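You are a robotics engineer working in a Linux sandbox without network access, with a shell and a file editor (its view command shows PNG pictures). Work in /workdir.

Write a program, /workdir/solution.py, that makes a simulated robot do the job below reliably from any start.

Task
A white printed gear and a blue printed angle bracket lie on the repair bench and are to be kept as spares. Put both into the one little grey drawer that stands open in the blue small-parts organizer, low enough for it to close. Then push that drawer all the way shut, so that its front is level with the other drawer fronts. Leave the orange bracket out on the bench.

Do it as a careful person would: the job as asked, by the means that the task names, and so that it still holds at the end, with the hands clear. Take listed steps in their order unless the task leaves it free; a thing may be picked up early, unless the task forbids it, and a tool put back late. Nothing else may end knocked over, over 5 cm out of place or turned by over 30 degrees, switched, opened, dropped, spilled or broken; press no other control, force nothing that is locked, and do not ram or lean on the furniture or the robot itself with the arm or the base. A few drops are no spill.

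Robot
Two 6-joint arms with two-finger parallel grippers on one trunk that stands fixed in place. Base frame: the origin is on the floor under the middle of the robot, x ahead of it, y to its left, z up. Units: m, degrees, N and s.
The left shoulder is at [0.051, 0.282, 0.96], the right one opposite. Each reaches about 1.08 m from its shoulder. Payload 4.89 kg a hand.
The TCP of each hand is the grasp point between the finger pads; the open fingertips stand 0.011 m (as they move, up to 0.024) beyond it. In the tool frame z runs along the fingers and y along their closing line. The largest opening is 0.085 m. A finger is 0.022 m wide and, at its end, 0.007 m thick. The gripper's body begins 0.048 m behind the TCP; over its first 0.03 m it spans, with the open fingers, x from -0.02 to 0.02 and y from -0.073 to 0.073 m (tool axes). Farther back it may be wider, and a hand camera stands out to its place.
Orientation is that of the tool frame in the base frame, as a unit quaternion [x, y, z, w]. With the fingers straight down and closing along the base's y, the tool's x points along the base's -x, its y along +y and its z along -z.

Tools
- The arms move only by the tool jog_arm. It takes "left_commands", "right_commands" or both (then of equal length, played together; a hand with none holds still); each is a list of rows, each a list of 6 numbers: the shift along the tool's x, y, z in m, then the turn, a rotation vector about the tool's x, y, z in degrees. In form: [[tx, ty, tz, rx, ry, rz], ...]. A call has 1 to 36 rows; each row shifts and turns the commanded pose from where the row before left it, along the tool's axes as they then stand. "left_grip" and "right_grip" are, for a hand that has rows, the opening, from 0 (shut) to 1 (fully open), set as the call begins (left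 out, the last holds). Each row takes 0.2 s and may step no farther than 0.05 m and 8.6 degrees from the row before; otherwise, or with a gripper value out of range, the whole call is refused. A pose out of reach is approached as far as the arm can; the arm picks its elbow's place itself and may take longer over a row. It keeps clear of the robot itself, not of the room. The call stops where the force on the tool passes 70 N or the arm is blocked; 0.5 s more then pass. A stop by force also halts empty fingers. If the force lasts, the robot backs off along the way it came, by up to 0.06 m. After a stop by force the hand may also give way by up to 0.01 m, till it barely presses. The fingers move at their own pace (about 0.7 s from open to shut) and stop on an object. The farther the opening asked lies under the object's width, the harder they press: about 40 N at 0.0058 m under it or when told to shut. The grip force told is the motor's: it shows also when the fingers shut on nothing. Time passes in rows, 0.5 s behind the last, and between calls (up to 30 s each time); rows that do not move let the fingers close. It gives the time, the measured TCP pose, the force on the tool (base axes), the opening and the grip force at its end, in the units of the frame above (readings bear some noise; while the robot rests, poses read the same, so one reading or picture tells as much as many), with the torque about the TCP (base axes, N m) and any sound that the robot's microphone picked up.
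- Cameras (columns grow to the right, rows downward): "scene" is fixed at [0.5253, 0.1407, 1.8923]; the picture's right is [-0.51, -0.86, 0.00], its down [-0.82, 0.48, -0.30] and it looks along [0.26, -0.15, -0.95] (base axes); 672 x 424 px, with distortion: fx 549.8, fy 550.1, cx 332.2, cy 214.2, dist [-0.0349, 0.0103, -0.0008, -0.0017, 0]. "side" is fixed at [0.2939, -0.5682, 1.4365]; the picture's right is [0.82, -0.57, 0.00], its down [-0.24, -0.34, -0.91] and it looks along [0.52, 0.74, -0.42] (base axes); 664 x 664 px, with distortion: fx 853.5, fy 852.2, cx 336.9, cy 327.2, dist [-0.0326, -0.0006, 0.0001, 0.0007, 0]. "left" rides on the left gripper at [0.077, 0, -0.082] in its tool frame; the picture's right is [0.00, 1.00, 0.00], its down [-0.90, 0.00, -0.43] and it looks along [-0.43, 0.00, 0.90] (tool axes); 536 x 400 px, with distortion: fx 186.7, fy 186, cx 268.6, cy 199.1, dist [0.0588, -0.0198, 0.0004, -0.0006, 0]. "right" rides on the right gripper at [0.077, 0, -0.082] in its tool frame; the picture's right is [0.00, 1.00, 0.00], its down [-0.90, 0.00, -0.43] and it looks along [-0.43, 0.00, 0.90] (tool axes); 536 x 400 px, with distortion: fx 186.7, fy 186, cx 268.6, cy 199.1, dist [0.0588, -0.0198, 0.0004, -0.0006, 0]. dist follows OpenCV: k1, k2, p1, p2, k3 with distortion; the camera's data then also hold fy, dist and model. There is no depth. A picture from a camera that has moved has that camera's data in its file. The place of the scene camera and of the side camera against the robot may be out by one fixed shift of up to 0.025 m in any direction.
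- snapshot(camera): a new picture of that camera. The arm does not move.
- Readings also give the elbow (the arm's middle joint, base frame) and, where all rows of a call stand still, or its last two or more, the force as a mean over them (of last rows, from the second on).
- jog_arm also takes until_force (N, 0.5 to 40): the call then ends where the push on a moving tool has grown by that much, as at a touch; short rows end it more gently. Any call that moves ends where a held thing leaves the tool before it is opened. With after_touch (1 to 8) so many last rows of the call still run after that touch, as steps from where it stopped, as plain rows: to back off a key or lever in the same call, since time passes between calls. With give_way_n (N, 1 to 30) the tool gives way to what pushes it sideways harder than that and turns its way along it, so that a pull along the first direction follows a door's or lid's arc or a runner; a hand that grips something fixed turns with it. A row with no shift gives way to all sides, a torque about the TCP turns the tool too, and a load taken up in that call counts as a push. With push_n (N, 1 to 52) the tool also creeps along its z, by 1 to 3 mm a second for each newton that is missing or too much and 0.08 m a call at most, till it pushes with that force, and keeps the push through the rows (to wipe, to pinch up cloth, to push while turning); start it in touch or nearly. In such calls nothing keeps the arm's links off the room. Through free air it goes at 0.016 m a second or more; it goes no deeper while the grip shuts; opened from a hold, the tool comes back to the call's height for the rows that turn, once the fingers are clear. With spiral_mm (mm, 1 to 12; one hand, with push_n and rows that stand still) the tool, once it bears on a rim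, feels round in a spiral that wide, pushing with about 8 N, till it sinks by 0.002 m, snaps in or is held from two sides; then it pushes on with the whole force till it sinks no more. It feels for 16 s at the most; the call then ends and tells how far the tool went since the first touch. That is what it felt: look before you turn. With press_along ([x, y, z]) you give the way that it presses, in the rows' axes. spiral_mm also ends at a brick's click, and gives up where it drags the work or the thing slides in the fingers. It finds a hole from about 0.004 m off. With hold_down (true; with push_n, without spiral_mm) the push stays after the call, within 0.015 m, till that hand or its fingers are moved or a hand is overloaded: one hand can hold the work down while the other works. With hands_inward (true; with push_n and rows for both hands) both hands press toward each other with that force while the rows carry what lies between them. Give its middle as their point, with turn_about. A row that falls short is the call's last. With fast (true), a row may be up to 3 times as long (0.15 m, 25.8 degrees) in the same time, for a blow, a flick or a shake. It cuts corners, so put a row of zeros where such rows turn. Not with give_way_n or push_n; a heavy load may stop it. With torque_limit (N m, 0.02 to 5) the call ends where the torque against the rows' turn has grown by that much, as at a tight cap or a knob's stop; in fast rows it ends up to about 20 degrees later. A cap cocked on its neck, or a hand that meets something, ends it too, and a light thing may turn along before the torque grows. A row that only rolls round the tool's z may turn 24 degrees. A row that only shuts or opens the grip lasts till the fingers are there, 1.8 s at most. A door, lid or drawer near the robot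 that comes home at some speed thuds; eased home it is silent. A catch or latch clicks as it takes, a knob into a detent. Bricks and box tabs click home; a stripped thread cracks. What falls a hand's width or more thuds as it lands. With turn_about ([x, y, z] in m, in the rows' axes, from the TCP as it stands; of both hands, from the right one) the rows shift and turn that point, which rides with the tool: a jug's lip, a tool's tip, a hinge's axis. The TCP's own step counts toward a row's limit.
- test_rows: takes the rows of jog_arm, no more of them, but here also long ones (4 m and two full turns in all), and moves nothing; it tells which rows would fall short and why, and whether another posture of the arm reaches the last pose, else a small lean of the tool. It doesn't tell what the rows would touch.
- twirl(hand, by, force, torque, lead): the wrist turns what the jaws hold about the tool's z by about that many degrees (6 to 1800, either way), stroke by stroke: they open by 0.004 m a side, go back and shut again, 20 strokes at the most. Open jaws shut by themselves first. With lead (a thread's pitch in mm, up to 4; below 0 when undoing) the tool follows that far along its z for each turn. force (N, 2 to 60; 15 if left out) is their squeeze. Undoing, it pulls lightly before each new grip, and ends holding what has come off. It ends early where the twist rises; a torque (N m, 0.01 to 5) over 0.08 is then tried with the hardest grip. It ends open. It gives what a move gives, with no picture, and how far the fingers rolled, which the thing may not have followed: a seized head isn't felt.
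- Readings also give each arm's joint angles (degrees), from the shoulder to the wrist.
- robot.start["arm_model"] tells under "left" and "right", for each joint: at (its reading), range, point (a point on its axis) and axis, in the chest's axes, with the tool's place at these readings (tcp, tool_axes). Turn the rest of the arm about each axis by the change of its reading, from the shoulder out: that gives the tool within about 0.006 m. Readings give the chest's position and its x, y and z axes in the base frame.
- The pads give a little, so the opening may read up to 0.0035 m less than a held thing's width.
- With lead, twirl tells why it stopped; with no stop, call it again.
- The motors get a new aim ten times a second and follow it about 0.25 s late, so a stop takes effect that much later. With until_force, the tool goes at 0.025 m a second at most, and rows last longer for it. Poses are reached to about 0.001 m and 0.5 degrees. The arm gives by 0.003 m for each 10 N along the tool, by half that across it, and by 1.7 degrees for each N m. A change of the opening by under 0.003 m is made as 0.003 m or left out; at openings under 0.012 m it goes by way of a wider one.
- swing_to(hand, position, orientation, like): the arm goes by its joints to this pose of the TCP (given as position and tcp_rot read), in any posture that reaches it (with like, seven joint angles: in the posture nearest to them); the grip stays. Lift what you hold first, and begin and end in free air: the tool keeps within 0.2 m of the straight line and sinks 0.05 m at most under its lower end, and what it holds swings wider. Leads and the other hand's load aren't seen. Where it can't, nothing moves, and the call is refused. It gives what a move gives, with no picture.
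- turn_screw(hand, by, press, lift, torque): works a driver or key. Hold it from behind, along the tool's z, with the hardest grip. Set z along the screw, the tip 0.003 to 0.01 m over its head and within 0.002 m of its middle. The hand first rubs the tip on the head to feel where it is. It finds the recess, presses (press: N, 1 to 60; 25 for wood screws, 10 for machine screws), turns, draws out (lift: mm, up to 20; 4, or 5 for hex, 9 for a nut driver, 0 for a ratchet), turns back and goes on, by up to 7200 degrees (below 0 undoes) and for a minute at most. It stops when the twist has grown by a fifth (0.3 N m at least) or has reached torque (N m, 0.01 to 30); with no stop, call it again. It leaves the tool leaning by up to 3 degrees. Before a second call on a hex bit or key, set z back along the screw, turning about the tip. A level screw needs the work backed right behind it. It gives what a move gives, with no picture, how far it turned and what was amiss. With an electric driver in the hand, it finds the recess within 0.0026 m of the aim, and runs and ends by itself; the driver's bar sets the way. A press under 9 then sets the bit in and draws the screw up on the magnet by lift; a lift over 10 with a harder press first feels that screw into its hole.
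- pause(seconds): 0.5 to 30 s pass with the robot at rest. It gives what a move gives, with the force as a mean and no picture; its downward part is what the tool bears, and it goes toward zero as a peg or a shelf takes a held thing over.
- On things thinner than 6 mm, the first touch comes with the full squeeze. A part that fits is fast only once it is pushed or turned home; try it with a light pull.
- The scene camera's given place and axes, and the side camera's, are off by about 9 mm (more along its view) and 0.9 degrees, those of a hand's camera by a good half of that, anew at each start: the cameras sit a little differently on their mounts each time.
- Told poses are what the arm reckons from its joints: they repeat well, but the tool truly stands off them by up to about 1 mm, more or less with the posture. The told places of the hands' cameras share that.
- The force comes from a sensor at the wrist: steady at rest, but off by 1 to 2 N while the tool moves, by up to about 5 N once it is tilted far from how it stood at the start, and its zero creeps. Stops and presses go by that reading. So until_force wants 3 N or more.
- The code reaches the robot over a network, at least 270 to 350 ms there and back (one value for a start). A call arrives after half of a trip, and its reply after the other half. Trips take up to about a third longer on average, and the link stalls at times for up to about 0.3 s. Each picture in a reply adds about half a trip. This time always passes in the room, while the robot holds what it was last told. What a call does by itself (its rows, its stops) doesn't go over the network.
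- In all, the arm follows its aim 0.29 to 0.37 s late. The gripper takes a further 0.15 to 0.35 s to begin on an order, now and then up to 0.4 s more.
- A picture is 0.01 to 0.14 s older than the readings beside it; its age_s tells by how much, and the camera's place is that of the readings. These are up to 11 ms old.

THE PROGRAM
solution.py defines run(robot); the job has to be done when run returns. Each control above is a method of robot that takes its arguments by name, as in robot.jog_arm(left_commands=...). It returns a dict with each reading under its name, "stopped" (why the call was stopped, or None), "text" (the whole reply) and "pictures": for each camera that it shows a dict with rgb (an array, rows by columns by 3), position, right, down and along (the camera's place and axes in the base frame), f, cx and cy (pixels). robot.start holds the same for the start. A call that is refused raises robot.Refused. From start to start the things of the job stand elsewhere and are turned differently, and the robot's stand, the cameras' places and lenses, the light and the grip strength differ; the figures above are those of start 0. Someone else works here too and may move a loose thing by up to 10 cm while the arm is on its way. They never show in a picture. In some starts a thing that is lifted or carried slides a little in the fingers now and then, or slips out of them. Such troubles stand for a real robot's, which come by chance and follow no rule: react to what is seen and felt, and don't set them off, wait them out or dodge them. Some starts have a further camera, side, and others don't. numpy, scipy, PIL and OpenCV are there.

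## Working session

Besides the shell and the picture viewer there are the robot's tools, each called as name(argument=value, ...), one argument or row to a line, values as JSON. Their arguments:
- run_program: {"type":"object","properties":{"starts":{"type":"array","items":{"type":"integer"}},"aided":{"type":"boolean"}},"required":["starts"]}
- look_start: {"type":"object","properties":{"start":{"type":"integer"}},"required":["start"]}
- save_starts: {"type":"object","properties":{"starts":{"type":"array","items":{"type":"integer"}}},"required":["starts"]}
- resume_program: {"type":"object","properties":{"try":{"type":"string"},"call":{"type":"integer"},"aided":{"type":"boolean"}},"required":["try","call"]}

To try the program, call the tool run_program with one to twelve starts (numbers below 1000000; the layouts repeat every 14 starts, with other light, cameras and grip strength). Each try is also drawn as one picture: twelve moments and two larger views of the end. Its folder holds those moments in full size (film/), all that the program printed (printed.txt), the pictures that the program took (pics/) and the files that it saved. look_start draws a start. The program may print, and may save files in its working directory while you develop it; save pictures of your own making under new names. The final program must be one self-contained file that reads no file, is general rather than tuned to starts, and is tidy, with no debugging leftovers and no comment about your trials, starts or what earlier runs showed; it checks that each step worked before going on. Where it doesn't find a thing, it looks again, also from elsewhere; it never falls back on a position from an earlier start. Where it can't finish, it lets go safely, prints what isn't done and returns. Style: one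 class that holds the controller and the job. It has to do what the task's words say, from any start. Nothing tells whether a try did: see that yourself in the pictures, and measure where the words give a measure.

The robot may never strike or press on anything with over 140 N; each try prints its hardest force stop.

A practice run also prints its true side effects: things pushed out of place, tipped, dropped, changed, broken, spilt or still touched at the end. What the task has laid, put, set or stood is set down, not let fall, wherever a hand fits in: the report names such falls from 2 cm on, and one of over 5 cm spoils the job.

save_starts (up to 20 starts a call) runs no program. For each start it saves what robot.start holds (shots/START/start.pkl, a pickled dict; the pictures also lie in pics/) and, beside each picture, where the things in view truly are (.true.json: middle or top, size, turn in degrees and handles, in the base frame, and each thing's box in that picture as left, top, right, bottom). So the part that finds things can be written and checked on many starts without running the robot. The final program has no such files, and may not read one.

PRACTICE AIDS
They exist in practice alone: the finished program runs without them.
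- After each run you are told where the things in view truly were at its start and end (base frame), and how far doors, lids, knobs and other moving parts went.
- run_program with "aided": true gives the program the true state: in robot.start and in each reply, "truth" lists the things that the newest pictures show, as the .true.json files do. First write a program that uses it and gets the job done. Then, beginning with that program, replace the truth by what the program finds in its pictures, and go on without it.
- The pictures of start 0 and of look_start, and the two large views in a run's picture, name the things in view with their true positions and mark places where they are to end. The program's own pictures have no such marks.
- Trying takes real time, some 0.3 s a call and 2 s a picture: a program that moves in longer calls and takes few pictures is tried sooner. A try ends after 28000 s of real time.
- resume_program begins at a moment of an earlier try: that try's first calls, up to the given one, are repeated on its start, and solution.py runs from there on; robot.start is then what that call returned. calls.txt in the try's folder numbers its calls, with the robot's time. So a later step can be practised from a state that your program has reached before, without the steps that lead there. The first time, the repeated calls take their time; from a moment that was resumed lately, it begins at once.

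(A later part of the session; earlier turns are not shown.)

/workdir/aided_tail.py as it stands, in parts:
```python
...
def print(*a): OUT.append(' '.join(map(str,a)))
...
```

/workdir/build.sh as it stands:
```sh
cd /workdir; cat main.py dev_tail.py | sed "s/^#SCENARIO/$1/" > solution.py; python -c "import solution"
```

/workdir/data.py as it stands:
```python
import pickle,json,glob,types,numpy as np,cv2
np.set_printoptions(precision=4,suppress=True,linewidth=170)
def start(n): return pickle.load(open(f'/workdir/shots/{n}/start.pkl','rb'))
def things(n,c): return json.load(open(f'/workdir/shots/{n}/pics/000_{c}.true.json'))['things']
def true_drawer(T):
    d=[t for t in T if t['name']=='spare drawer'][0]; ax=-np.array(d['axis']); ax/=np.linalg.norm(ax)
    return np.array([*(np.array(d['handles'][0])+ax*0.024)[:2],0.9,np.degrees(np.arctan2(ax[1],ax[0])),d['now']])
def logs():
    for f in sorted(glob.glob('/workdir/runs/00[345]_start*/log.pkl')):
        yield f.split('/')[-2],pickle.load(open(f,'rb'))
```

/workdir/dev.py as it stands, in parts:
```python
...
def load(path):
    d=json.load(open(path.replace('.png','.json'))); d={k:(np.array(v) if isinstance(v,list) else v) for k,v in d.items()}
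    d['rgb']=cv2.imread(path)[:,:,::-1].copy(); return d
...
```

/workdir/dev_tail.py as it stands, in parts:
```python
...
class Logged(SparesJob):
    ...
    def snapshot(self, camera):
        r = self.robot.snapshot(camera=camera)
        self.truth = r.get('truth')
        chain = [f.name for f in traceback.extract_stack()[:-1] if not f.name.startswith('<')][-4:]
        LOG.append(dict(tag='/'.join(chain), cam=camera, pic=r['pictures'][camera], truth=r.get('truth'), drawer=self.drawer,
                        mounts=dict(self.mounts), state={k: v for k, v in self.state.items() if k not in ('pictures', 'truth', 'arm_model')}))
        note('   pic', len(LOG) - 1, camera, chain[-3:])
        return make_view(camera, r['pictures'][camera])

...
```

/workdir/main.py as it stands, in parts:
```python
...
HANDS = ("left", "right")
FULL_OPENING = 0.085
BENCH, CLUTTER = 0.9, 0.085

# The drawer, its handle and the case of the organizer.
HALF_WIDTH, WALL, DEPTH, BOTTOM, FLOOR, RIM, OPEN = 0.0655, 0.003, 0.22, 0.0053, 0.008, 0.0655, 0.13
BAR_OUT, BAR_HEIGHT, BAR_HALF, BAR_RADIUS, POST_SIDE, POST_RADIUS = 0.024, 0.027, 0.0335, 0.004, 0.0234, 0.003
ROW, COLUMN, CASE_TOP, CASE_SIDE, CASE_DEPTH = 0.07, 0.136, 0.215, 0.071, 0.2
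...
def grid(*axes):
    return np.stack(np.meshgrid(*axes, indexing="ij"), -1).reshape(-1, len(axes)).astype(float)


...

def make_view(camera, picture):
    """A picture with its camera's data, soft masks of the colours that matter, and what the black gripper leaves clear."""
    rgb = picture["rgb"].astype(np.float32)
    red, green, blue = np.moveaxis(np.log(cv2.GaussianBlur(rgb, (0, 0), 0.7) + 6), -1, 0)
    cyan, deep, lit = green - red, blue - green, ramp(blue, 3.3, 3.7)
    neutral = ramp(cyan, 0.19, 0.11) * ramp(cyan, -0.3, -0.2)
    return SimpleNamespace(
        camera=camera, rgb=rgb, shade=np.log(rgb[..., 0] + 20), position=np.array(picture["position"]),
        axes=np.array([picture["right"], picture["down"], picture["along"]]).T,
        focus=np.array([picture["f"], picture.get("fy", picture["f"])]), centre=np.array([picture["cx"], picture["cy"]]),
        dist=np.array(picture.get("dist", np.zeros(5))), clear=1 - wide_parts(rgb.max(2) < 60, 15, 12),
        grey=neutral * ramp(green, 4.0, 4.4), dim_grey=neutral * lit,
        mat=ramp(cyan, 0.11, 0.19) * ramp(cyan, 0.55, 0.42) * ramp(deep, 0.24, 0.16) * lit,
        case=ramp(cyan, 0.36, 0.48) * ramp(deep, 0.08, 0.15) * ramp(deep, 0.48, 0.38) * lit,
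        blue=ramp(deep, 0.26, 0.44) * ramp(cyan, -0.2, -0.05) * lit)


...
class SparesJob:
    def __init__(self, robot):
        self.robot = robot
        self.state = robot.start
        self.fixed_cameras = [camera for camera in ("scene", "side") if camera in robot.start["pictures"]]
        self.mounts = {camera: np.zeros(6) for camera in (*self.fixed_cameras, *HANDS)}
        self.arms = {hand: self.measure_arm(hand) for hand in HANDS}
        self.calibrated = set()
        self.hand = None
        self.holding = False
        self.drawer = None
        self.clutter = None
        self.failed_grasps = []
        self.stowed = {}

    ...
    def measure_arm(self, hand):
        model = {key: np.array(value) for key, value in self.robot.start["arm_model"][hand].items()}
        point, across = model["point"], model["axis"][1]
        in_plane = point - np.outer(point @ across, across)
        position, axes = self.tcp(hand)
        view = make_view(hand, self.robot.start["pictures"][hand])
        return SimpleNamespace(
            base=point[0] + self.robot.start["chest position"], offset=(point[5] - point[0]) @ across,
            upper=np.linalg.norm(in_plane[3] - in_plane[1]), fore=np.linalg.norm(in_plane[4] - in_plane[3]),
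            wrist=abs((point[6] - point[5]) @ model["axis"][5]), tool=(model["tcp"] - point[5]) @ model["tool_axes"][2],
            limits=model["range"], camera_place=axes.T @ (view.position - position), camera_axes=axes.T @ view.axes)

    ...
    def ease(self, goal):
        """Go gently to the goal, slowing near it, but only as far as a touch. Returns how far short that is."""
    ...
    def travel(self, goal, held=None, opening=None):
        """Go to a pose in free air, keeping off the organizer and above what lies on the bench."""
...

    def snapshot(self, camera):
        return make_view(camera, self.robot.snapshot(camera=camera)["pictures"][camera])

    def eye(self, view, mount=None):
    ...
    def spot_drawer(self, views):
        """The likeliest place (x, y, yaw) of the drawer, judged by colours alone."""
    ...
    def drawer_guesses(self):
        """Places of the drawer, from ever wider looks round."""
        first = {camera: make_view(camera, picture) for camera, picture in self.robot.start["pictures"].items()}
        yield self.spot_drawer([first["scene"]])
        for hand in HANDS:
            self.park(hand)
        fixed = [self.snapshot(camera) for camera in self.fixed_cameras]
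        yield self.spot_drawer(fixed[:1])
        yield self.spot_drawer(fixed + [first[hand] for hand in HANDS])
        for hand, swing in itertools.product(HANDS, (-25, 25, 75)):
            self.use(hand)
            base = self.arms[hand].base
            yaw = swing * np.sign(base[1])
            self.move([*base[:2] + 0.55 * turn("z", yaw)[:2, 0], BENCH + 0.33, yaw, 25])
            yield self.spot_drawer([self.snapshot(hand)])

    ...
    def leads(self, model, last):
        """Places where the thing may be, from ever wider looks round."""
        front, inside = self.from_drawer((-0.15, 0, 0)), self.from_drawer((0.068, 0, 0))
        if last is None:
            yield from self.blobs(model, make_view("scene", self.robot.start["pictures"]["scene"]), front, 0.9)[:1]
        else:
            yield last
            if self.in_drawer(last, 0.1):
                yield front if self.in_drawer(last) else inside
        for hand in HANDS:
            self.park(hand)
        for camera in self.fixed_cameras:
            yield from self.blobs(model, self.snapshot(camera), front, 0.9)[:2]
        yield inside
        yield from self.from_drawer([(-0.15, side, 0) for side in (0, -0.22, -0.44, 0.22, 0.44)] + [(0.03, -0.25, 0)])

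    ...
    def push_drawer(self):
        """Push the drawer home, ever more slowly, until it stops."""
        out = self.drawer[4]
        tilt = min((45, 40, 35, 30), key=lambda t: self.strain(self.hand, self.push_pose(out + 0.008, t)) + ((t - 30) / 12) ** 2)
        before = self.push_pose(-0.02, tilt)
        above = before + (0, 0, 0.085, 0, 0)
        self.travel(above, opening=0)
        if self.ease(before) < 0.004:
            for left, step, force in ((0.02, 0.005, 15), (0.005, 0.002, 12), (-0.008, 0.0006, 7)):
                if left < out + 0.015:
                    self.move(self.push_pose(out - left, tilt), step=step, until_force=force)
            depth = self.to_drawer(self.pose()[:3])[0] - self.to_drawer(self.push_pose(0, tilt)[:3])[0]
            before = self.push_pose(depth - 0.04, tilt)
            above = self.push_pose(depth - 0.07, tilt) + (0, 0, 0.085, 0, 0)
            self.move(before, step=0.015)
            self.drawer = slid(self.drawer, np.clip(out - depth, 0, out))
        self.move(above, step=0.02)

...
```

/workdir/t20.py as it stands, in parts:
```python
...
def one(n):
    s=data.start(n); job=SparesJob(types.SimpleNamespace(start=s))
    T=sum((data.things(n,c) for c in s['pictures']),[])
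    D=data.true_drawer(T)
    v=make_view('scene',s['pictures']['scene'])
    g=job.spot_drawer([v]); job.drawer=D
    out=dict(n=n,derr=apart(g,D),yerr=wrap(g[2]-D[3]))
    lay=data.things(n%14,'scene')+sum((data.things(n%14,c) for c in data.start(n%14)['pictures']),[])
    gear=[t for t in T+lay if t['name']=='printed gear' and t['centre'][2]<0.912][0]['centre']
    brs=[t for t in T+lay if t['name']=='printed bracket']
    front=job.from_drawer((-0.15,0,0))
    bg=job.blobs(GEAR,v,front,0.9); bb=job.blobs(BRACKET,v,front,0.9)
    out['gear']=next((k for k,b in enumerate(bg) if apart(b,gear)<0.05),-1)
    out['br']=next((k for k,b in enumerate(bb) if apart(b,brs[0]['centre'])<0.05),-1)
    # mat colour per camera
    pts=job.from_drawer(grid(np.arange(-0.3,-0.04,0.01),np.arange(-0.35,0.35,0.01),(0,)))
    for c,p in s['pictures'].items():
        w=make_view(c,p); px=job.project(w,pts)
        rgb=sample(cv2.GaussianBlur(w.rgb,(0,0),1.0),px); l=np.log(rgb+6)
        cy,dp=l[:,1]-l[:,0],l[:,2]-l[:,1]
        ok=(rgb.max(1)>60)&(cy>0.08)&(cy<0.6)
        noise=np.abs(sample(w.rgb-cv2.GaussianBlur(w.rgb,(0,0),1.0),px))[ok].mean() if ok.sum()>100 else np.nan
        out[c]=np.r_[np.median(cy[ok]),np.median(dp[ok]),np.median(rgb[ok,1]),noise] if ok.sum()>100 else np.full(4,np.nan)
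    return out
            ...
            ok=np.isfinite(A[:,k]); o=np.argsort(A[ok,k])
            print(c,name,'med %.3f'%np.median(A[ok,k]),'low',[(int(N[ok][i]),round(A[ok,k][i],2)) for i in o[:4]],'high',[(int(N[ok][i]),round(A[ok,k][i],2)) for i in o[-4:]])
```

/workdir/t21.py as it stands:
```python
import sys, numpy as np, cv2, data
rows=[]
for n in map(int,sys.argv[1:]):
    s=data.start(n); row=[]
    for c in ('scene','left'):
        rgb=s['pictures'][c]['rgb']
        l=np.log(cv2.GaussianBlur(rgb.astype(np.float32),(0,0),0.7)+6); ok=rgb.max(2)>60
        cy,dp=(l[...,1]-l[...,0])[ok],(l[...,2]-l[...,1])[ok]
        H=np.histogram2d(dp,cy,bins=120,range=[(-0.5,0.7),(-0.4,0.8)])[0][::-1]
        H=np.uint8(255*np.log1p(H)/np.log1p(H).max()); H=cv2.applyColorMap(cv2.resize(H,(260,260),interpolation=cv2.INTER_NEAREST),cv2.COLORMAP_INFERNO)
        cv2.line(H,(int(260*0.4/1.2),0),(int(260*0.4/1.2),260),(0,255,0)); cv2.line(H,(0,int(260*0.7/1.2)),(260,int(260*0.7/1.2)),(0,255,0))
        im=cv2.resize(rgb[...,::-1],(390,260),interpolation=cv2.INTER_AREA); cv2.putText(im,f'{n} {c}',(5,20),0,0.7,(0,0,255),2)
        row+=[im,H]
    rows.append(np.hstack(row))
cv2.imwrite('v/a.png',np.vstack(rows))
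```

View /workdir/v/a.png

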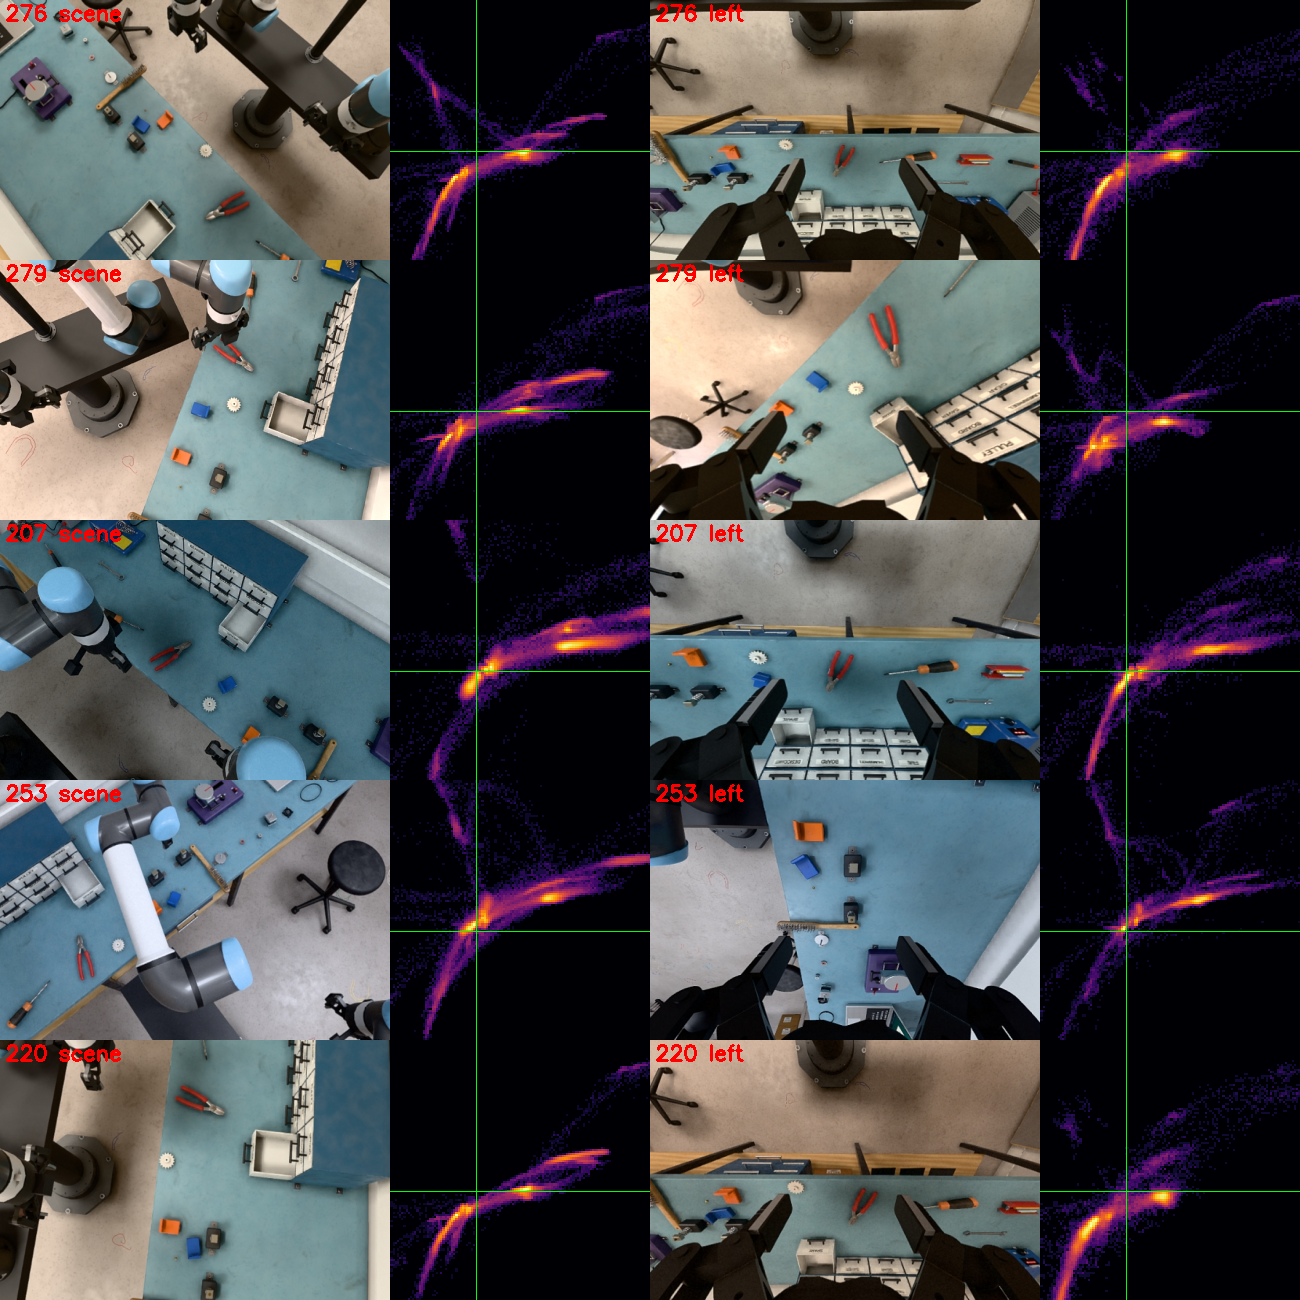

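```bash
cd /workdir && cat > t22.py <<'E'
import glob,pickle,numpy as np,cv2,data
from scipy import ndimage
MAT=np.array([0.29,0.06]); ST=np.linspace(-0.18,0.18,37)
def counts(rgb):
    rgb=rgb.astype(np.float32)
    logs=np.log(cv2.GaussianBlur(rgb,(0,0),1.5)+6)[rgb[...,1]>60]
    return np.histogram2d(*(np.diff(logs)-MAT).T,bins=37,range=[(-0.185,0.185)]*2)[0]
prior=np.exp(-0.5*(ST[:,None]**2+ST[None]**2)/0.1**2)
def mode(H):
    s=(ndimage.gaussian_filter(H,1.5)+30)*prior
    return ST[list(np.unravel_index(s.argmax(),s.shape))]
R=pickle.load(open('t20.pkl','rb'))
for c in ('scene','left','right'):
    E=[]
    for r in R:
        m=mode(counts(data.start(r['n'])['pictures'][c]['rgb']))+MAT
        e=m-r[c][:2]
        if np.isfinite(e).all():
            E.append(e)
            if np.abs(e).max()>0.045: print(c,r['n'],r['n']%14,m.round(2),r[c][:2].round(2))
    print(c,len(E),np.mean(E,0).round(3),np.std(E,0).round(3))
for f in sorted(glob.glob('runs/008_start*/log.pkl'))[:6]+['runs/006_start2/log.pkl']:
    L=[e for e in pickle.load(open(f,'rb')) if 'pic' in e]
    print(f,L[0]['cam'],' '.join('%d,%d'%tuple(np.round(100*mode(counts(e['pic']['rgb'])))) for e in L))
    print('    green',' '.join('%d'%np.median(e['pic']['rgb'][...,1][e['pic']['rgb'][...,1]>60]) for e in L))
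E
python t22.py
```

```text
scene 120 [0.005 0.   ] [0.019 0.004]
left 120 [-0.004 -0.003] [0.009 0.004]
right 209 13 [0.33 0.1 ] [0.38 0.1 ]
right 111 [-0.017 -0.003] [0.009 0.003]
runs/008_start10/log.pkl left -2,-1 1,-1 -1,-1 -1,0 1,-1 1,-1 -1,-1 -1,-1 2,-1 1,-1 1,-1 -1,-1 0,-1 -1,-1 0,-1 -1,-1 -1,-1 0,-1 -1,-1 1,-1 -1,-1 -2,-1 -3,-1 1,-1 -1,-2
    green 130 105 110 113 115 121 132 123 120 122 128 110 133 122 128 128 123 130 130 108 127 132 138 122 130
runs/008_start11/log.pkl left 5,3 7,4 6,4 6,4 7,3 7,2 8,2 4,2 9,3 8,3 7,3 6,3 3,2 3,2 3,2 5,3 7,3 7,3 8,3 4,2 3,2 3,2 3,2 7,3 6,2 7,3 5,2 7,3 6,2
    green 138 127 133 133 134 135 143 141 140 136 139 125 136 129 134 137 136 140 146 130 151 143 145 141 135 145 150 134 137
runs/008_start12/log.pkl right -1,-2 0,-2 0,-2 4,-3 -1,-2 0,-2 0,-2 0,-2 0,-2 -1,-2 1,-2 0,-2 -1,-2 -1,-2 -1,-2 -2,-2 -2,-3 -1,-2 1,-2 0,-2 0,-2 -2,-2 -1,-2 -2,-3 -3,-2 0,-2 -2,-3
    green 113 110 107 115 109 116 109 109 95 106 121 115 122 109 117 108 107 117 111 113 105 97 114 110 108 104 107
runs/008_start13/log.pkl left -1,2 2,3 0,2 -1,2 1,2 2,3 2,3 -1,2 3,3 1,3 0,2 -2,2 2,3 1,3 1,3 1,3 -2,2 -8,1 -8,1 -7,1 1,3 0,2
    green 121 111 124 121 115 116 112 125 110 104 113 116 115 113 116 121 124 112 132 125 119 111
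runs/008_start20/log.pkl left 1,2 1,2 1,2 -1,2 0,2 1,2 1,2 0,2 0,2 0,2 0,2 0,2 0,2 0,2 -1,2 0,2 -5,1 0,2 0,2 0,2 -1,2 -2,2 0,2 0,2 0,2 0,2 0,2
    green 157 148 159 172 154 163 170 161 154 151 150 154 140 154 157 160 133 138 166 164 172 154 155 149 136 147 176
runs/008_start21/log.pkl right -3,-5 -4,-5 -4,-6 -2,-6 -6,-6 -3,-5 -3,-6 -3,-5 -7,-6 -6,-5 -6,-5 -6,-5 -4,-5 -5,-5 -5,-5 -5,-5 -4,-5 -6,-5 -6,-5 -6,-5 -4,-6 -6,-6
    green 122 126 119 120 122 138 118 124 119 131 129 128 131 130 139 135 142 133 116 119 133 125
runs/006_start2/log.pkl right -6,-5 -5,-5 -5,-5 -3,-5 -7,-5 -4,-5 -4,-5 -3,-4 -6,-5 -6,-5 -4,-5 -4,-5 -4,-4 -6,-5 -5,-5 -6,-5 -6,-5 -4,-4 -5,-5 -5,-5 -5,-4 -5,-5 -6,-5 -6,-5 -8,-5 -4,-5 -5,-5
    green 112 113 110 131 109 111 123 126 103 122 112 106 124 106 119 118 124 112 127 117 125 120 124 117 112 107 132
```

```bash
cd /workdir && cp main.py main_v1.py && python - <<'E'
s=open('main.py').read()
old=s[s.index("def make_view(camera, picture):"):s.index("    red, green, blue = np.moveaxis(np.log(cv2.GaussianBlur(rgb, (0, 0), 0.7)")]
new='''def cast_votes(rgb):
    """For each pair of CASTS, how many lit pixels would be bench mat under that colour cast."""
    tints = np.diff(np.log(cv2.GaussianBlur(np.float32(rgb), (0, 0), 1.5) + 6)[rgb[..., 1] > 60])
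    return np.histogram2d(*(tints - MAT_TINT).T, bins=np.r_[CASTS - 0.005, CASTS[-1] + 0.005])[0]


def white_gains(votes):
    """The gains for red, green and blue that take out the likeliest colour cast."""
    casts = grid(CASTS, CASTS)
    score = (ndimage.gaussian_filter(votes, 1.5).ravel() + 30) * np.exp(-0.5 * (casts ** 2).sum(1) / 0.1 ** 2)
    cyan, deep = casts[score.argmax()]
    return np.exp([cyan, 0, -deep])


def make_view(camera, picture, gains):
    """A picture with its camera's data, soft masks of the colours that matter, and what the black gripper leaves clear."""
    rgb = np.float32(picture["rgb"] * gains)
'''
s=s.replace(old,new)
s=s.replace('''BENCH, CLUTTER = 0.9, 0.085
''','''BENCH, CLUTTER = 0.9, 0.085

# The tint of the bench mat in white light, as log(green / red) and log(blue / green), and how far a cast may shift these.
MAT_TINT, CASTS = np.array([0.29, 0.06]), np.linspace(-0.18, 0.18, 37)
''')
s=s.replace('''        self.arms = {hand: self.measure_arm(hand) for hand in HANDS}
''','''        self.cast_votes = dict.fromkeys(self.mounts, 0)
        self.first_views = {camera: self.view(camera, robot.start["pictures"][camera]) for camera in self.mounts}
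        self.arms = {hand: self.measure_arm(hand) for hand in HANDS}
''')
s=s.replace('''        view = make_view(hand, self.robot.start["pictures"][hand])
''','''        view = self.first_views[hand]
''')
s=s.replace('''    def snapshot(self, camera):
        return make_view(camera, self.robot.snapshot(camera=camera)["pictures"][camera])
''','''    def view(self, camera, picture):
        """The picture, white-balanced by how the bench mat looks in all that this camera has shown."""
        self.cast_votes[camera] = self.cast_votes[camera] + cast_votes(picture["rgb"])
        return make_view(camera, picture, white_gains(self.cast_votes[camera]))

    def snapshot(self, camera):
        return self.view(camera, self.robot.snapshot(camera=camera)["pictures"][camera])
''')
s=s.replace('''        first = {camera: make_view(camera, picture) for camera, picture in self.robot.start["pictures"].items()}
        yield self.spot_drawer([first["scene"]])
''','''        yield self.spot_drawer([self.first_views["scene"]])
''')
s=s.replace("fixed + [first[hand] for hand in HANDS]","fixed + [self.first_views[hand] for hand in HANDS]")
s=s.replace('''make_view("scene", self.robot.start["pictures"]["scene"])''','''self.first_views["scene"]''')
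s=s.replace('''        self.travel(above, opening=0)
        if self.ease(before) < 0.004:''','''        if self.travel(above, opening=0) and self.ease(before) < 0.004:''')
open('main.py','w').write(s)
t=open('dev_tail.py').read()
t=t.replace("return make_view(camera, r['pictures'][camera])","return self.view(camera, r['pictures'][camera])")
open('dev_tail.py','w').write(t)
t=open('t20.py').read()
t=t.replace("v=make_view('scene',s['pictures']['scene'])","v=job.first_views['scene']").replace("w=make_view(c,p)","w=job.first_views[c]").replace("t20.pkl","t20b.pkl").replace("round(A[ok,k][i],2)","round(float(A[ok,k][i]),2)").replace("Pool(4)","Pool(2)")
open('t20.py','w').write(t)
E
grep -n "make_view" main.py; python t20.py 2>&1 | grep -v "noise\|green"
```

```text
231:def make_view(camera, picture, gains):
509:        return make_view(camera, picture, white_gains(self.cast_votes[camera]))
drawer err [0.0225 0.0398 0.0533] yaw [ 0.63    1.564  32.9733]
223 13 0.048 33.0 0 0
244 6 0.05 0.9 0 0
259 7 0.053 -1.0 0 0
291 11 0.051 2.5 0 0
scene cyan med 0.283 low [(268, 0.24), (248, 0.25), (232, 0.25), (221, 0.26)] high [(292, 0.33), (203, 0.33), (200, 0.33), (207, 0.34)]
scene deep med 0.059 low [(276, 0.05), (243, 0.05), (266, 0.05), (214, 0.05)] high [(203, 0.07), (207, 0.07), (222, 0.07), (253, 0.08)]
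left cyan med 0.293 low [(293, 0.26), (295, 0.27), (281, 0.27), (253, 0.28)] high [(207, 0.31), (236, 0.31), (267, 0.33), (1, 0.33)]
left deep med 0.062 low [(228, 0.05), (279, 0.05), (289, 0.05), (266, 0.06)] high [(297, 0.07), (274, 0.07), (267, 0.07), (1, 0.08)]
right cyan med 0.305 low [(228, 0.29), (277, 0.29), (237, 0.29), (8, 0.29)] high [(241, 0.33), (236, 0.33), (207, 0.34), (209, 0.34)]
right deep med 0.062 low [(12, 0.05), (279, 0.05), (221, 0.05), (248, 0.05)] high [(245, 0.07), (206, 0.07), (203, 0.07), (4, 0.07)]
```

```bash
cd /workdir && python t21.py 223 244 259 291 && bash build.sh ""
```

```text
(no output)
```

View /workdir/v/a.png

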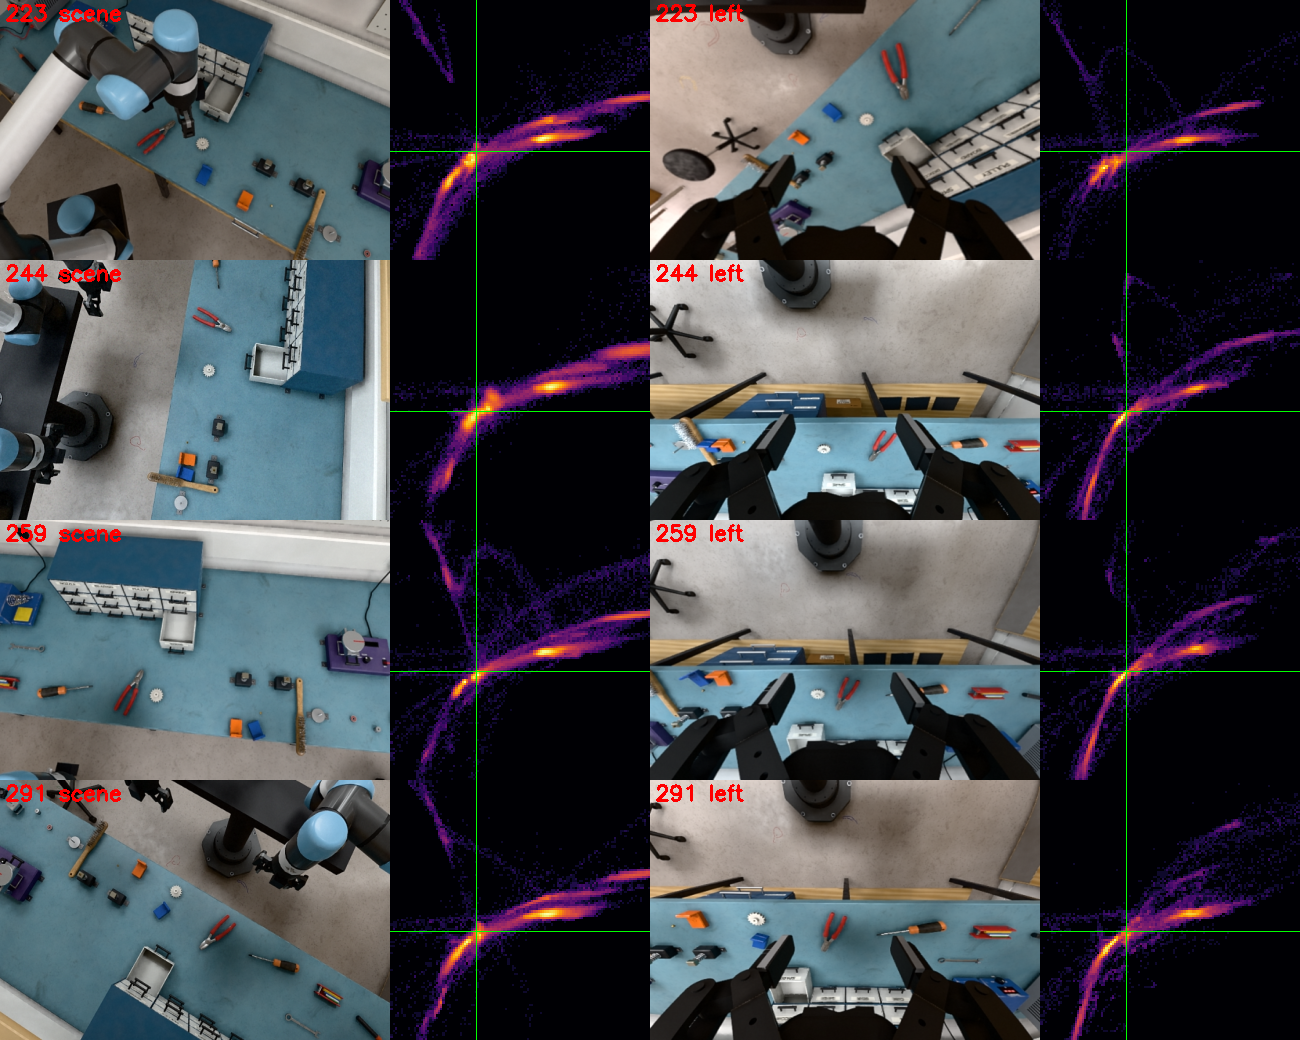

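run_program(
  starts=[223,279,207,220,253,245,259,244],
  aided=true,
)

```text
start 223: the program ran to its end; ended at 295 s after 116 calls; force stops 0; side effects: none; picture: runs/019_start223/film.png
truly, at the start (base frame, m): printed gear middle [0.525, 0.568, 0.909], turned 158.0 degrees; spare compartment top [0.663, 0.728, 0.908], turned -45.0 degrees; printed bracket middle [0.494, 0.449, 0.918], turned 46.0 degrees; spare drawer middle [0.672, 0.738, 0.925], slid to 0.13 (shut 0.0, open 0.16); pliers middle [0.372, 0.644, 0.908], turned 25.0 degrees; printed bracket middle [0.607, 0.325, 0.918], turned -135.0 degrees
truly, at the end (base frame, m): printed gear middle [0.76, 0.825, 0.917], turned 150.0 degrees; printed bracket middle [0.708, 0.796, 0.926], turned -45.0 degrees; spare drawer middle [0.764, 0.83, 0.925], slid to -0.0 (shut 0.0, open 0.16); printed bracket middle [0.607, 0.325, 0.918], turned -135.0 degrees; pliers middle [0.372, 0.644, 0.908], turned 25.0 degrees; new brass nozzle middle [0.693, 0.283, 0.904], turned -135.0 degrees
truly, parts that move: spare drawer slides from 0 (shut) to 160 (open) mm: 130 at the start, -0 to 130 on the way, -0 at the end; spring drawer slides from 0 (shut) to 160 (open) mm: 0 at the start, 0 to 0 on the way, 0 at the end; desiccant drawer slides from 0 (shut) to 160 (open) mm: 0 at the start, 0 to 0 on the way, 0 at the end; pulley drawer slides from 0 (shut) to 160 (open) mm: 0 at the start, 0 to 0 on the way, 0 at the end; board drawer slides from 0 (shut) to 160 (open) mm: 0 at the start, 0 to 0 on the way, 0 at the end; saver drawer slides from 0 (shut) to 160 (open) mm: 0 at the start, 0 to 0 on the way, 0 at the end; bearing drawer slides from 0 (shut) to 160 (open) mm: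 0 at the start, 0 to 0 on the way, 0 at the end; thumbwheel drawer slides from 0 (shut) to 160 (open) mm: 0 at the start, 0 to 0 on the way, 0 at the end
Done: the gear and the bracket are in the drawer, and it is shut.

start 279: the program ran to its end; ended at 289 s after 113 calls; force stops 0; side effects: none; picture: runs/019_start279/film.png
truly, at the start (base frame, m): printed gear middle [0.525, 0.568, 0.909], turned 158.0 degrees; spare compartment top [0.663, 0.728, 0.908], turned -45.0 degrees; printed bracket middle [0.494, 0.449, 0.918], turned 46.0 degrees; spare drawer middle [0.673, 0.738, 0.925], slid to 0.13 (shut 0.0, open 0.16); pliers middle [0.372, 0.644, 0.908], turned 25.0 degrees; printed bracket middle [0.607, 0.325, 0.918], turned -135.0 degrees
truly, at the end (base frame, m): printed gear middle [0.758, 0.824, 0.917], turned 179.0 degrees; spare compartment top [0.755, 0.82, 0.908], turned -45.0 degrees; printed bracket middle [0.707, 0.796, 0.926], turned -45.0 degrees; spare drawer middle [0.765, 0.83, 0.925], slid to -0.0 (shut 0.0, open 0.16); printed bracket middle [0.607, 0.325, 0.918], turned -135.0 degrees; pliers middle [0.372, 0.644, 0.908], turned 25.0 degrees; new brass nozzle middle [0.693, 0.283, 0.904], turned -135.0 degrees
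truly, parts that move: spare drawer slides from 0 (shut) to 160 (open) mm: 130 at the start, -0 to 130 on the way, -0 at the end; spring drawer slides from 0 (shut) to 160 (open) mm: 0 at the start, 0 to 0 on the way, 0 at the end; desiccant drawer slides from 0 (shut) to 160 (open) mm: 0 at the start, 0 to 0 on the way, 0 at the end; pulley drawer slides from 0 (shut) to 160 (open) mm: 0 at the start, 0 to 0 on the way, 0 at the end; board drawer slides from 0 (shut) to 160 (open) mm: 0 at the start, 0 to 0 on the way, 0 at the end; saver drawer slides from 0 (shut) to 160 (open) mm: 0 at the start, 0 to 0 on the way, 0 at the end; bearing drawer slides from 0 (shut) to 160 (open) mm: 0 at the start, 0 to 0 on the way, 0 at the end; thumbwheel drawer slides from 0 (shut) to 160 (open) mm: 0 at the start, 0 to 0 on the way, 0 at the end
Done: the gear and the bracket are in the drawer, and it is shut.

start 207: the program ran to its end; ended at 247 s after 92 calls; force stops 0; side effects: none; picture: runs/019_start207/film.png
truly, at the start (base frame, m): printed gear middle [0.659, -0.075, 0.909], turned 149.0 degrees; spare compartment top [0.984, -0.004, 0.908], turned -90.0 degrees; printed bracket middle [0.754, -0.086, 0.918], turned 157.0 degrees; spare drawer middle [0.997, -0.004, 0.925], slid to 0.13 (shut 0.0, open 0.16); pliers middle [0.718, 0.142, 0.908], turned -20.0 degrees; printed bracket middle [0.66, -0.25, 0.918], turned 180.0 degrees; cross screwdriver middle [0.7, 0.4, 0.915], turned -75.0 degrees; wire brush middle [0.693, -0.483, 0.918], turned 178.0 degrees
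truly, at the end (base frame, m): printed gear middle [1.119, 0.002, 0.917], turned 144.0 degrees; spare compartment top [1.114, -0.004, 0.908], turned -90.0 degrees; printed bracket middle [1.063, -0.022, 0.926], turned 91.0 degrees; spare drawer middle [1.127, -0.004, 0.925], slid to -0.0 (shut 0.0, open 0.16); wire brush middle [0.693, -0.483, 0.918], turned 178.0 degrees; cross screwdriver middle [0.7, 0.4, 0.915], turned -75.0 degrees; new brass nozzle middle [0.69, -0.34, 0.904], turned 180.0 degrees; printed bracket middle [0.66, -0.25, 0.918], turned 180.0 degrees
truly, parts that move: spare drawer slides from 0 (shut) to 160 (open) mm: 130 at the start, -0 to 130 on the way, -0 at the end; spring drawer slides from 0 (shut) to 160 (open) mm: 0 at the start, 0 to 0 on the way, 0 at the end; pulley drawer slides from 0 (shut) to 160 (open) mm: 0 at the start, 0 to 0 on the way, 0 at the end; desiccant drawer slides from 0 (shut) to 160 (open) mm: 0 at the start, 0 to 0 on the way, 0 at the end; board drawer slides from 0 (shut) to 160 (open) mm: 0 at the start, 0 to 0 on the way, 0 at the end; saver drawer slides from 0 (shut) to 160 (open) mm: 0 at the start, 0 to 0 on the way, 0 at the end; limit switch drawer slides from 0 (shut) to 370 (open) mm: 0 at the start, 0 to 0 on the way, 0 at the end
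Done: the gear and the bracket are in the drawer, and it is shut.

start 220: the program ran to its end; ended at 286 s after 119 calls; force stops 0; side effects: none; picture: runs/019_start220/film.png
truly, at the start (base frame, m): printed gear middle [0.628, -0.05, 0.909], turned -86.0 degrees; spare compartment top [0.984, -0.004, 0.908], turned -90.0 degrees; printed bracket middle [0.742, -0.304, 0.918], turned -79.0 degrees; spare drawer middle [0.997, -0.004, 0.925], slid to 0.13 (shut 0.0, open 0.16); pliers middle [0.718, 0.142, 0.908], turned -20.0 degrees; printed bracket middle [0.661, -0.25, 0.918], turned 180.0 degrees
truly, at the end (base frame, m): spare drawer middle [1.127, -0.004, 0.925], slid to -0.0 (shut 0.0, open 0.16); wire brush middle [0.693, -0.483, 0.918], turned 178.0 degrees; cross screwdriver middle [0.7, 0.4, 0.915], turned -75.0 degrees; new brass nozzle middle [0.69, -0.34, 0.904], turned 180.0 degrees; printed bracket middle [0.661, -0.25, 0.918], turned 180.0 degrees; worn brass nozzle middle [0.8, -0.42, 0.974], turned -90.0 degrees
truly, parts that move: spare drawer slides from 0 (shut) to 160 (open) mm: 130 at the start, -0 to 130 on the way, -0 at the end; spring drawer slides from 0 (shut) to 160 (open) mm: 0 at the start, 0 to 0 on the way, 0 at the end; pulley drawer slides from 0 (shut) to 160 (open) mm: 0 at the start, 0 to 0 on the way, 0 at the end; desiccant drawer slides from 0 (shut) to 160 (open) mm: 0 at the start, 0 to 0 on the way, 0 at the end; board drawer slides from 0 (shut) to 160 (open) mm: 0 at the start, 0 to 0 on the way, 0 at the end; saver drawer slides from 0 (shut) to 160 (open) mm: 0 at the start, 0 to 0 on the way, 0 at the end; bearing drawer slides from 0 (shut) to 160 (open) mm: 0 at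 the start, 0 to 0 on the way, 0 at the end; thumbwheel drawer slides from 0 (shut) to 160 (open) mm: 0 at the start, 0 to 0 on the way, 0 at the end
Done: the gear and the bracket are in the drawer, and it is shut.

start 253: the program ran to its end; ended at 193 s after 72 calls; force stops 0; side effects: none; picture: runs/019_start253/film.png
truly, at the start (base frame, m): printed gear middle [-0.014, 0.67, 0.909], turned 66.0 degrees; spare compartment top [0.004, 0.984, 0.908], turned 0.0 degrees; printed bracket middle [0.276, 0.68, 0.918], turned -151.0 degrees; spare drawer middle [0.004, 0.997, 0.925], slid to 0.13 (shut 0.0, open 0.16); printed bracket middle [0.189, 0.7, 0.918], turned -90.0 degrees; wire brush middle [0.483, 0.693, 0.918], turned -92.0 degrees; test rig flywheel middle [0.656, 0.948, 1.006], turned to 0.0 degrees (shut 0.0, open 360.0); test rig motor clamp middle [0.656, 0.939, 0.988], turned to -0.0 degrees (shut 0.0, open 110.0)
truly, at the end (base frame, m): printed gear middle [0.004, 1.12, 0.917], turned -52.0 degrees; printed bracket middle [0.02, 1.063, 0.926], turned 180.0 degrees; spare drawer middle [0.004, 1.127, 0.925], slid to -0.0 (shut 0.0, open 0.16); wire brush middle [0.483, 0.693, 0.918], turned -92.0 degrees
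truly, parts that move: spare drawer slides from 0 (shut) to 160 (open) mm: 130 at the start, -0 to 130 on the way, -0 at the end; test rig flywheel turns from 0 (shut) to 360 (open) degrees: 0 at the start, 0 to 0 on the way, 0 at the end; test rig motor clamp turns from 0 (shut) to 110 (open) degrees: -0 at the start, -0 to -0 on the way, -0 at the end; spring drawer slides from 0 (shut) to 160 (open) mm: 0 at the start, 0 to 0 on the way, 0 at the end; pulley drawer slides from 0 (shut) to 160 (open) mm: 0 at the start, 0 to 0 on the way, 0 at the end; desiccant drawer slides from 0 (shut) to 160 (open) mm: 0 at the start, 0 to 0 on the way, 0 at the end; board drawer slides from 0 (shut) to 160 (open) mm: 0 at the start, 0 to 0 on the way, 0 at the end; saver drawer slides from 0 (shut) to 160 (open) mm: 0 at the start, 0 to 0 on the way, 0 at the end
Done: the gear and the bracket are in the drawer, and it is shut.

start 245: the program ran to its end; ended at 268 s after 98 calls; force stops 0; side effects: none; picture: runs/019_start245/film.png
truly, at the start (base frame, m): printed gear middle [0.765, 0.002, 0.909], turned 166.0 degrees; spare compartment top [1.034, -0.054, 0.908], turned -90.0 degrees; printed bracket middle [0.677, -0.371, 0.918], turned -157.0 degrees; spare drawer middle [1.047, -0.054, 0.925], slid to 0.13 (shut 0.0, open 0.16); printed bracket middle [0.678, -0.3, 0.918], turned 180.0 degrees
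truly, at the end (base frame, m): printed gear middle [1.17, -0.058, 0.917], turned 164.0 degrees; spare compartment top [1.164, -0.054, 0.908], turned -90.0 degrees; printed bracket middle [1.115, -0.047, 0.926], turned -91.0 degrees; spare drawer middle [1.177, -0.054, 0.925], slid to -0.0 (shut 0.0, open 0.16); printed bracket middle [0.678, -0.3, 0.918], turned 180.0 degrees; wire brush middle [0.743, -0.533, 0.918], turned 178.0 degrees; cross screwdriver middle [0.75, 0.35, 0.915], turned -75.0 degrees
truly, parts that move: spare drawer slides from 0 (shut) to 160 (open) mm: 130 at the start, -0 to 130 on the way, -0 at the end; spring drawer slides from 0 (shut) to 160 (open) mm: 0 at the start, 0 to 0 on the way, 0 at the end; desiccant drawer slides from 0 (shut) to 160 (open) mm: 0 at the start, 0 to 0 on the way, 0 at the end; pulley drawer slides from 0 (shut) to 160 (open) mm: 0 at the start, 0 to 0 on the way, 0 at the end; board drawer slides from 0 (shut) to 160 (open) mm: 0 at the start, 0 to 0 on the way, 0 at the end; saver drawer slides from 0 (shut) to 160 (open) mm: 0 at the start, 0 to 0 on the way, 0 at the end; bearing drawer slides from 0 (shut) to 160 (open) mm: 0 at the start, 0 to 0 on the way, 0 at the end; thumbwheel drawer slides from 0 (shut) to 160 (open) mm: 0 at the start, 0 to 0 on the way, 0 at the end
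Done: the gear and the bracket are in the drawer, and it is shut.

start 259: the program ran to its end; ended at 197 s after 72 calls; force stops 0; side effects: none; picture: runs/019_start259/film.png
truly, at the start (base frame, m): printed gear middle [0.765, 0.002, 0.909], turned 166.0 degrees; spare compartment top [1.034, -0.054, 0.908], turned -90.0 degrees; printed bracket middle [0.677, -0.371, 0.918], turned -156.0 degrees; spare drawer middle [1.047, -0.054, 0.925], slid to 0.13 (shut 0.0, open 0.16); printed bracket middle [0.678, -0.3, 0.918], turned -180.0 degrees; pliers middle [0.768, 0.093, 0.908], turned -20.0 degrees; wire brush middle [0.743, -0.533, 0.918], turned 178.0 degrees
truly, at the end (base frame, m): printed gear middle [1.17, -0.055, 0.917], turned 151.0 degrees; printed bracket middle [1.114, -0.047, 0.926], turned -91.0 degrees; spare drawer middle [1.177, -0.054, 0.925], slid to -0.0 (shut 0.0, open 0.16); printed bracket middle [0.678, -0.3, 0.918], turned -180.0 degrees; wire brush middle [0.743, -0.533, 0.918], turned 178.0 degrees; cross screwdriver middle [0.75, 0.35, 0.915], turned -75.0 degrees
truly, parts that move: spare drawer slides from 0 (shut) to 160 (open) mm: 130 at the start, -0 to 130 on the way, -0 at the end; spring drawer slides from 0 (shut) to 160 (open) mm: 0 at the start, 0 to 0 on the way, 0 at the end; desiccant drawer slides from 0 (shut) to 160 (open) mm: 0 at the start, 0 to 0 on the way, 0 at the end; pulley drawer slides from 0 (shut) to 160 (open) mm: 0 at the start, 0 to 0 on the way, 0 at the end; board drawer slides from 0 (shut) to 160 (open) mm: 0 at the start, 0 to 0 on the way, 0 at the end; saver drawer slides from 0 (shut) to 160 (open) mm: 0 at the start, 0 to 0 on the way, 0 at the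 end; bearing drawer slides from 0 (shut) to 160 (open) mm: 0 at the start, 0 to 0 on the way, 0 at the end; hot end drawer slides from 0 (shut) to 370 (open) mm: 0 at the start, 0 to 0 on the way, 0 at the end
Done: the gear and the bracket are in the drawer, and it is shut.

start 244: the program ran to its end; ended at 188 s after 71 calls; force stops 0; side effects: none; picture: runs/019_start244/film.png
truly, at the start (base frame, m): printed gear middle [0.833, 0.243, 0.909], turned 92.0 degrees; spare compartment top [1.084, 0.296, 0.908], turned -90.0 degrees; printed bracket middle [0.8, -0.149, 0.918], turned 173.0 degrees; spare drawer middle [1.097, 0.296, 0.925], slid to 0.13 (shut 0.0, open 0.16); wire brush middle [0.794, -0.184, 0.918], turned 178.0 degrees
truly, at the end (base frame, m): printed gear middle [1.217, 0.296, 0.917], turned 92.0 degrees; spare compartment top [1.214, 0.296, 0.908], turned -90.0 degrees; printed bracket middle [1.165, 0.321, 0.926], turned -84.0 degrees; spare drawer middle [1.227, 0.296, 0.925], slid to -0.0 (shut 0.0, open 0.16); belt pulley middle [0.77, -0.46, 0.908], turned -180.0 degrees
truly, parts that move: spare drawer slides from 0 (shut) to 160 (open) mm: 130 at the start, -0 to 130 on the way, -0 at the end; spring drawer slides from 0 (shut) to 160 (open) mm: 0 at the start, 0 to 0 on the way, 0 at the end; desiccant drawer slides from 0 (shut) to 160 (open) mm: 0 at the start, 0 to 0 on the way, 0 at the end; pulley drawer slides from 0 (shut) to 160 (open) mm: 0 at the start, 0 to 0 on the way, 0 at the end; board drawer slides from 0 (shut) to 160 (open) mm: 0 at the start, 0 to 0 on the way, 0 at the end; saver drawer slides from 0 (shut) to 160 (open) mm: 0 at the start, 0 to 0 on the way, 0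 at the end; bearing drawer slides from 0 (shut) to 160 (open) mm: 0 at the start, 0 to 0 on the way, 0 at the end; thumbwheel drawer slides from 0 (shut) to 160 (open) mm: 0 at the start, 0 to 0 on the way, 0 at the end
Done: the gear and the bracket are in the drawer, and it is shut.
```

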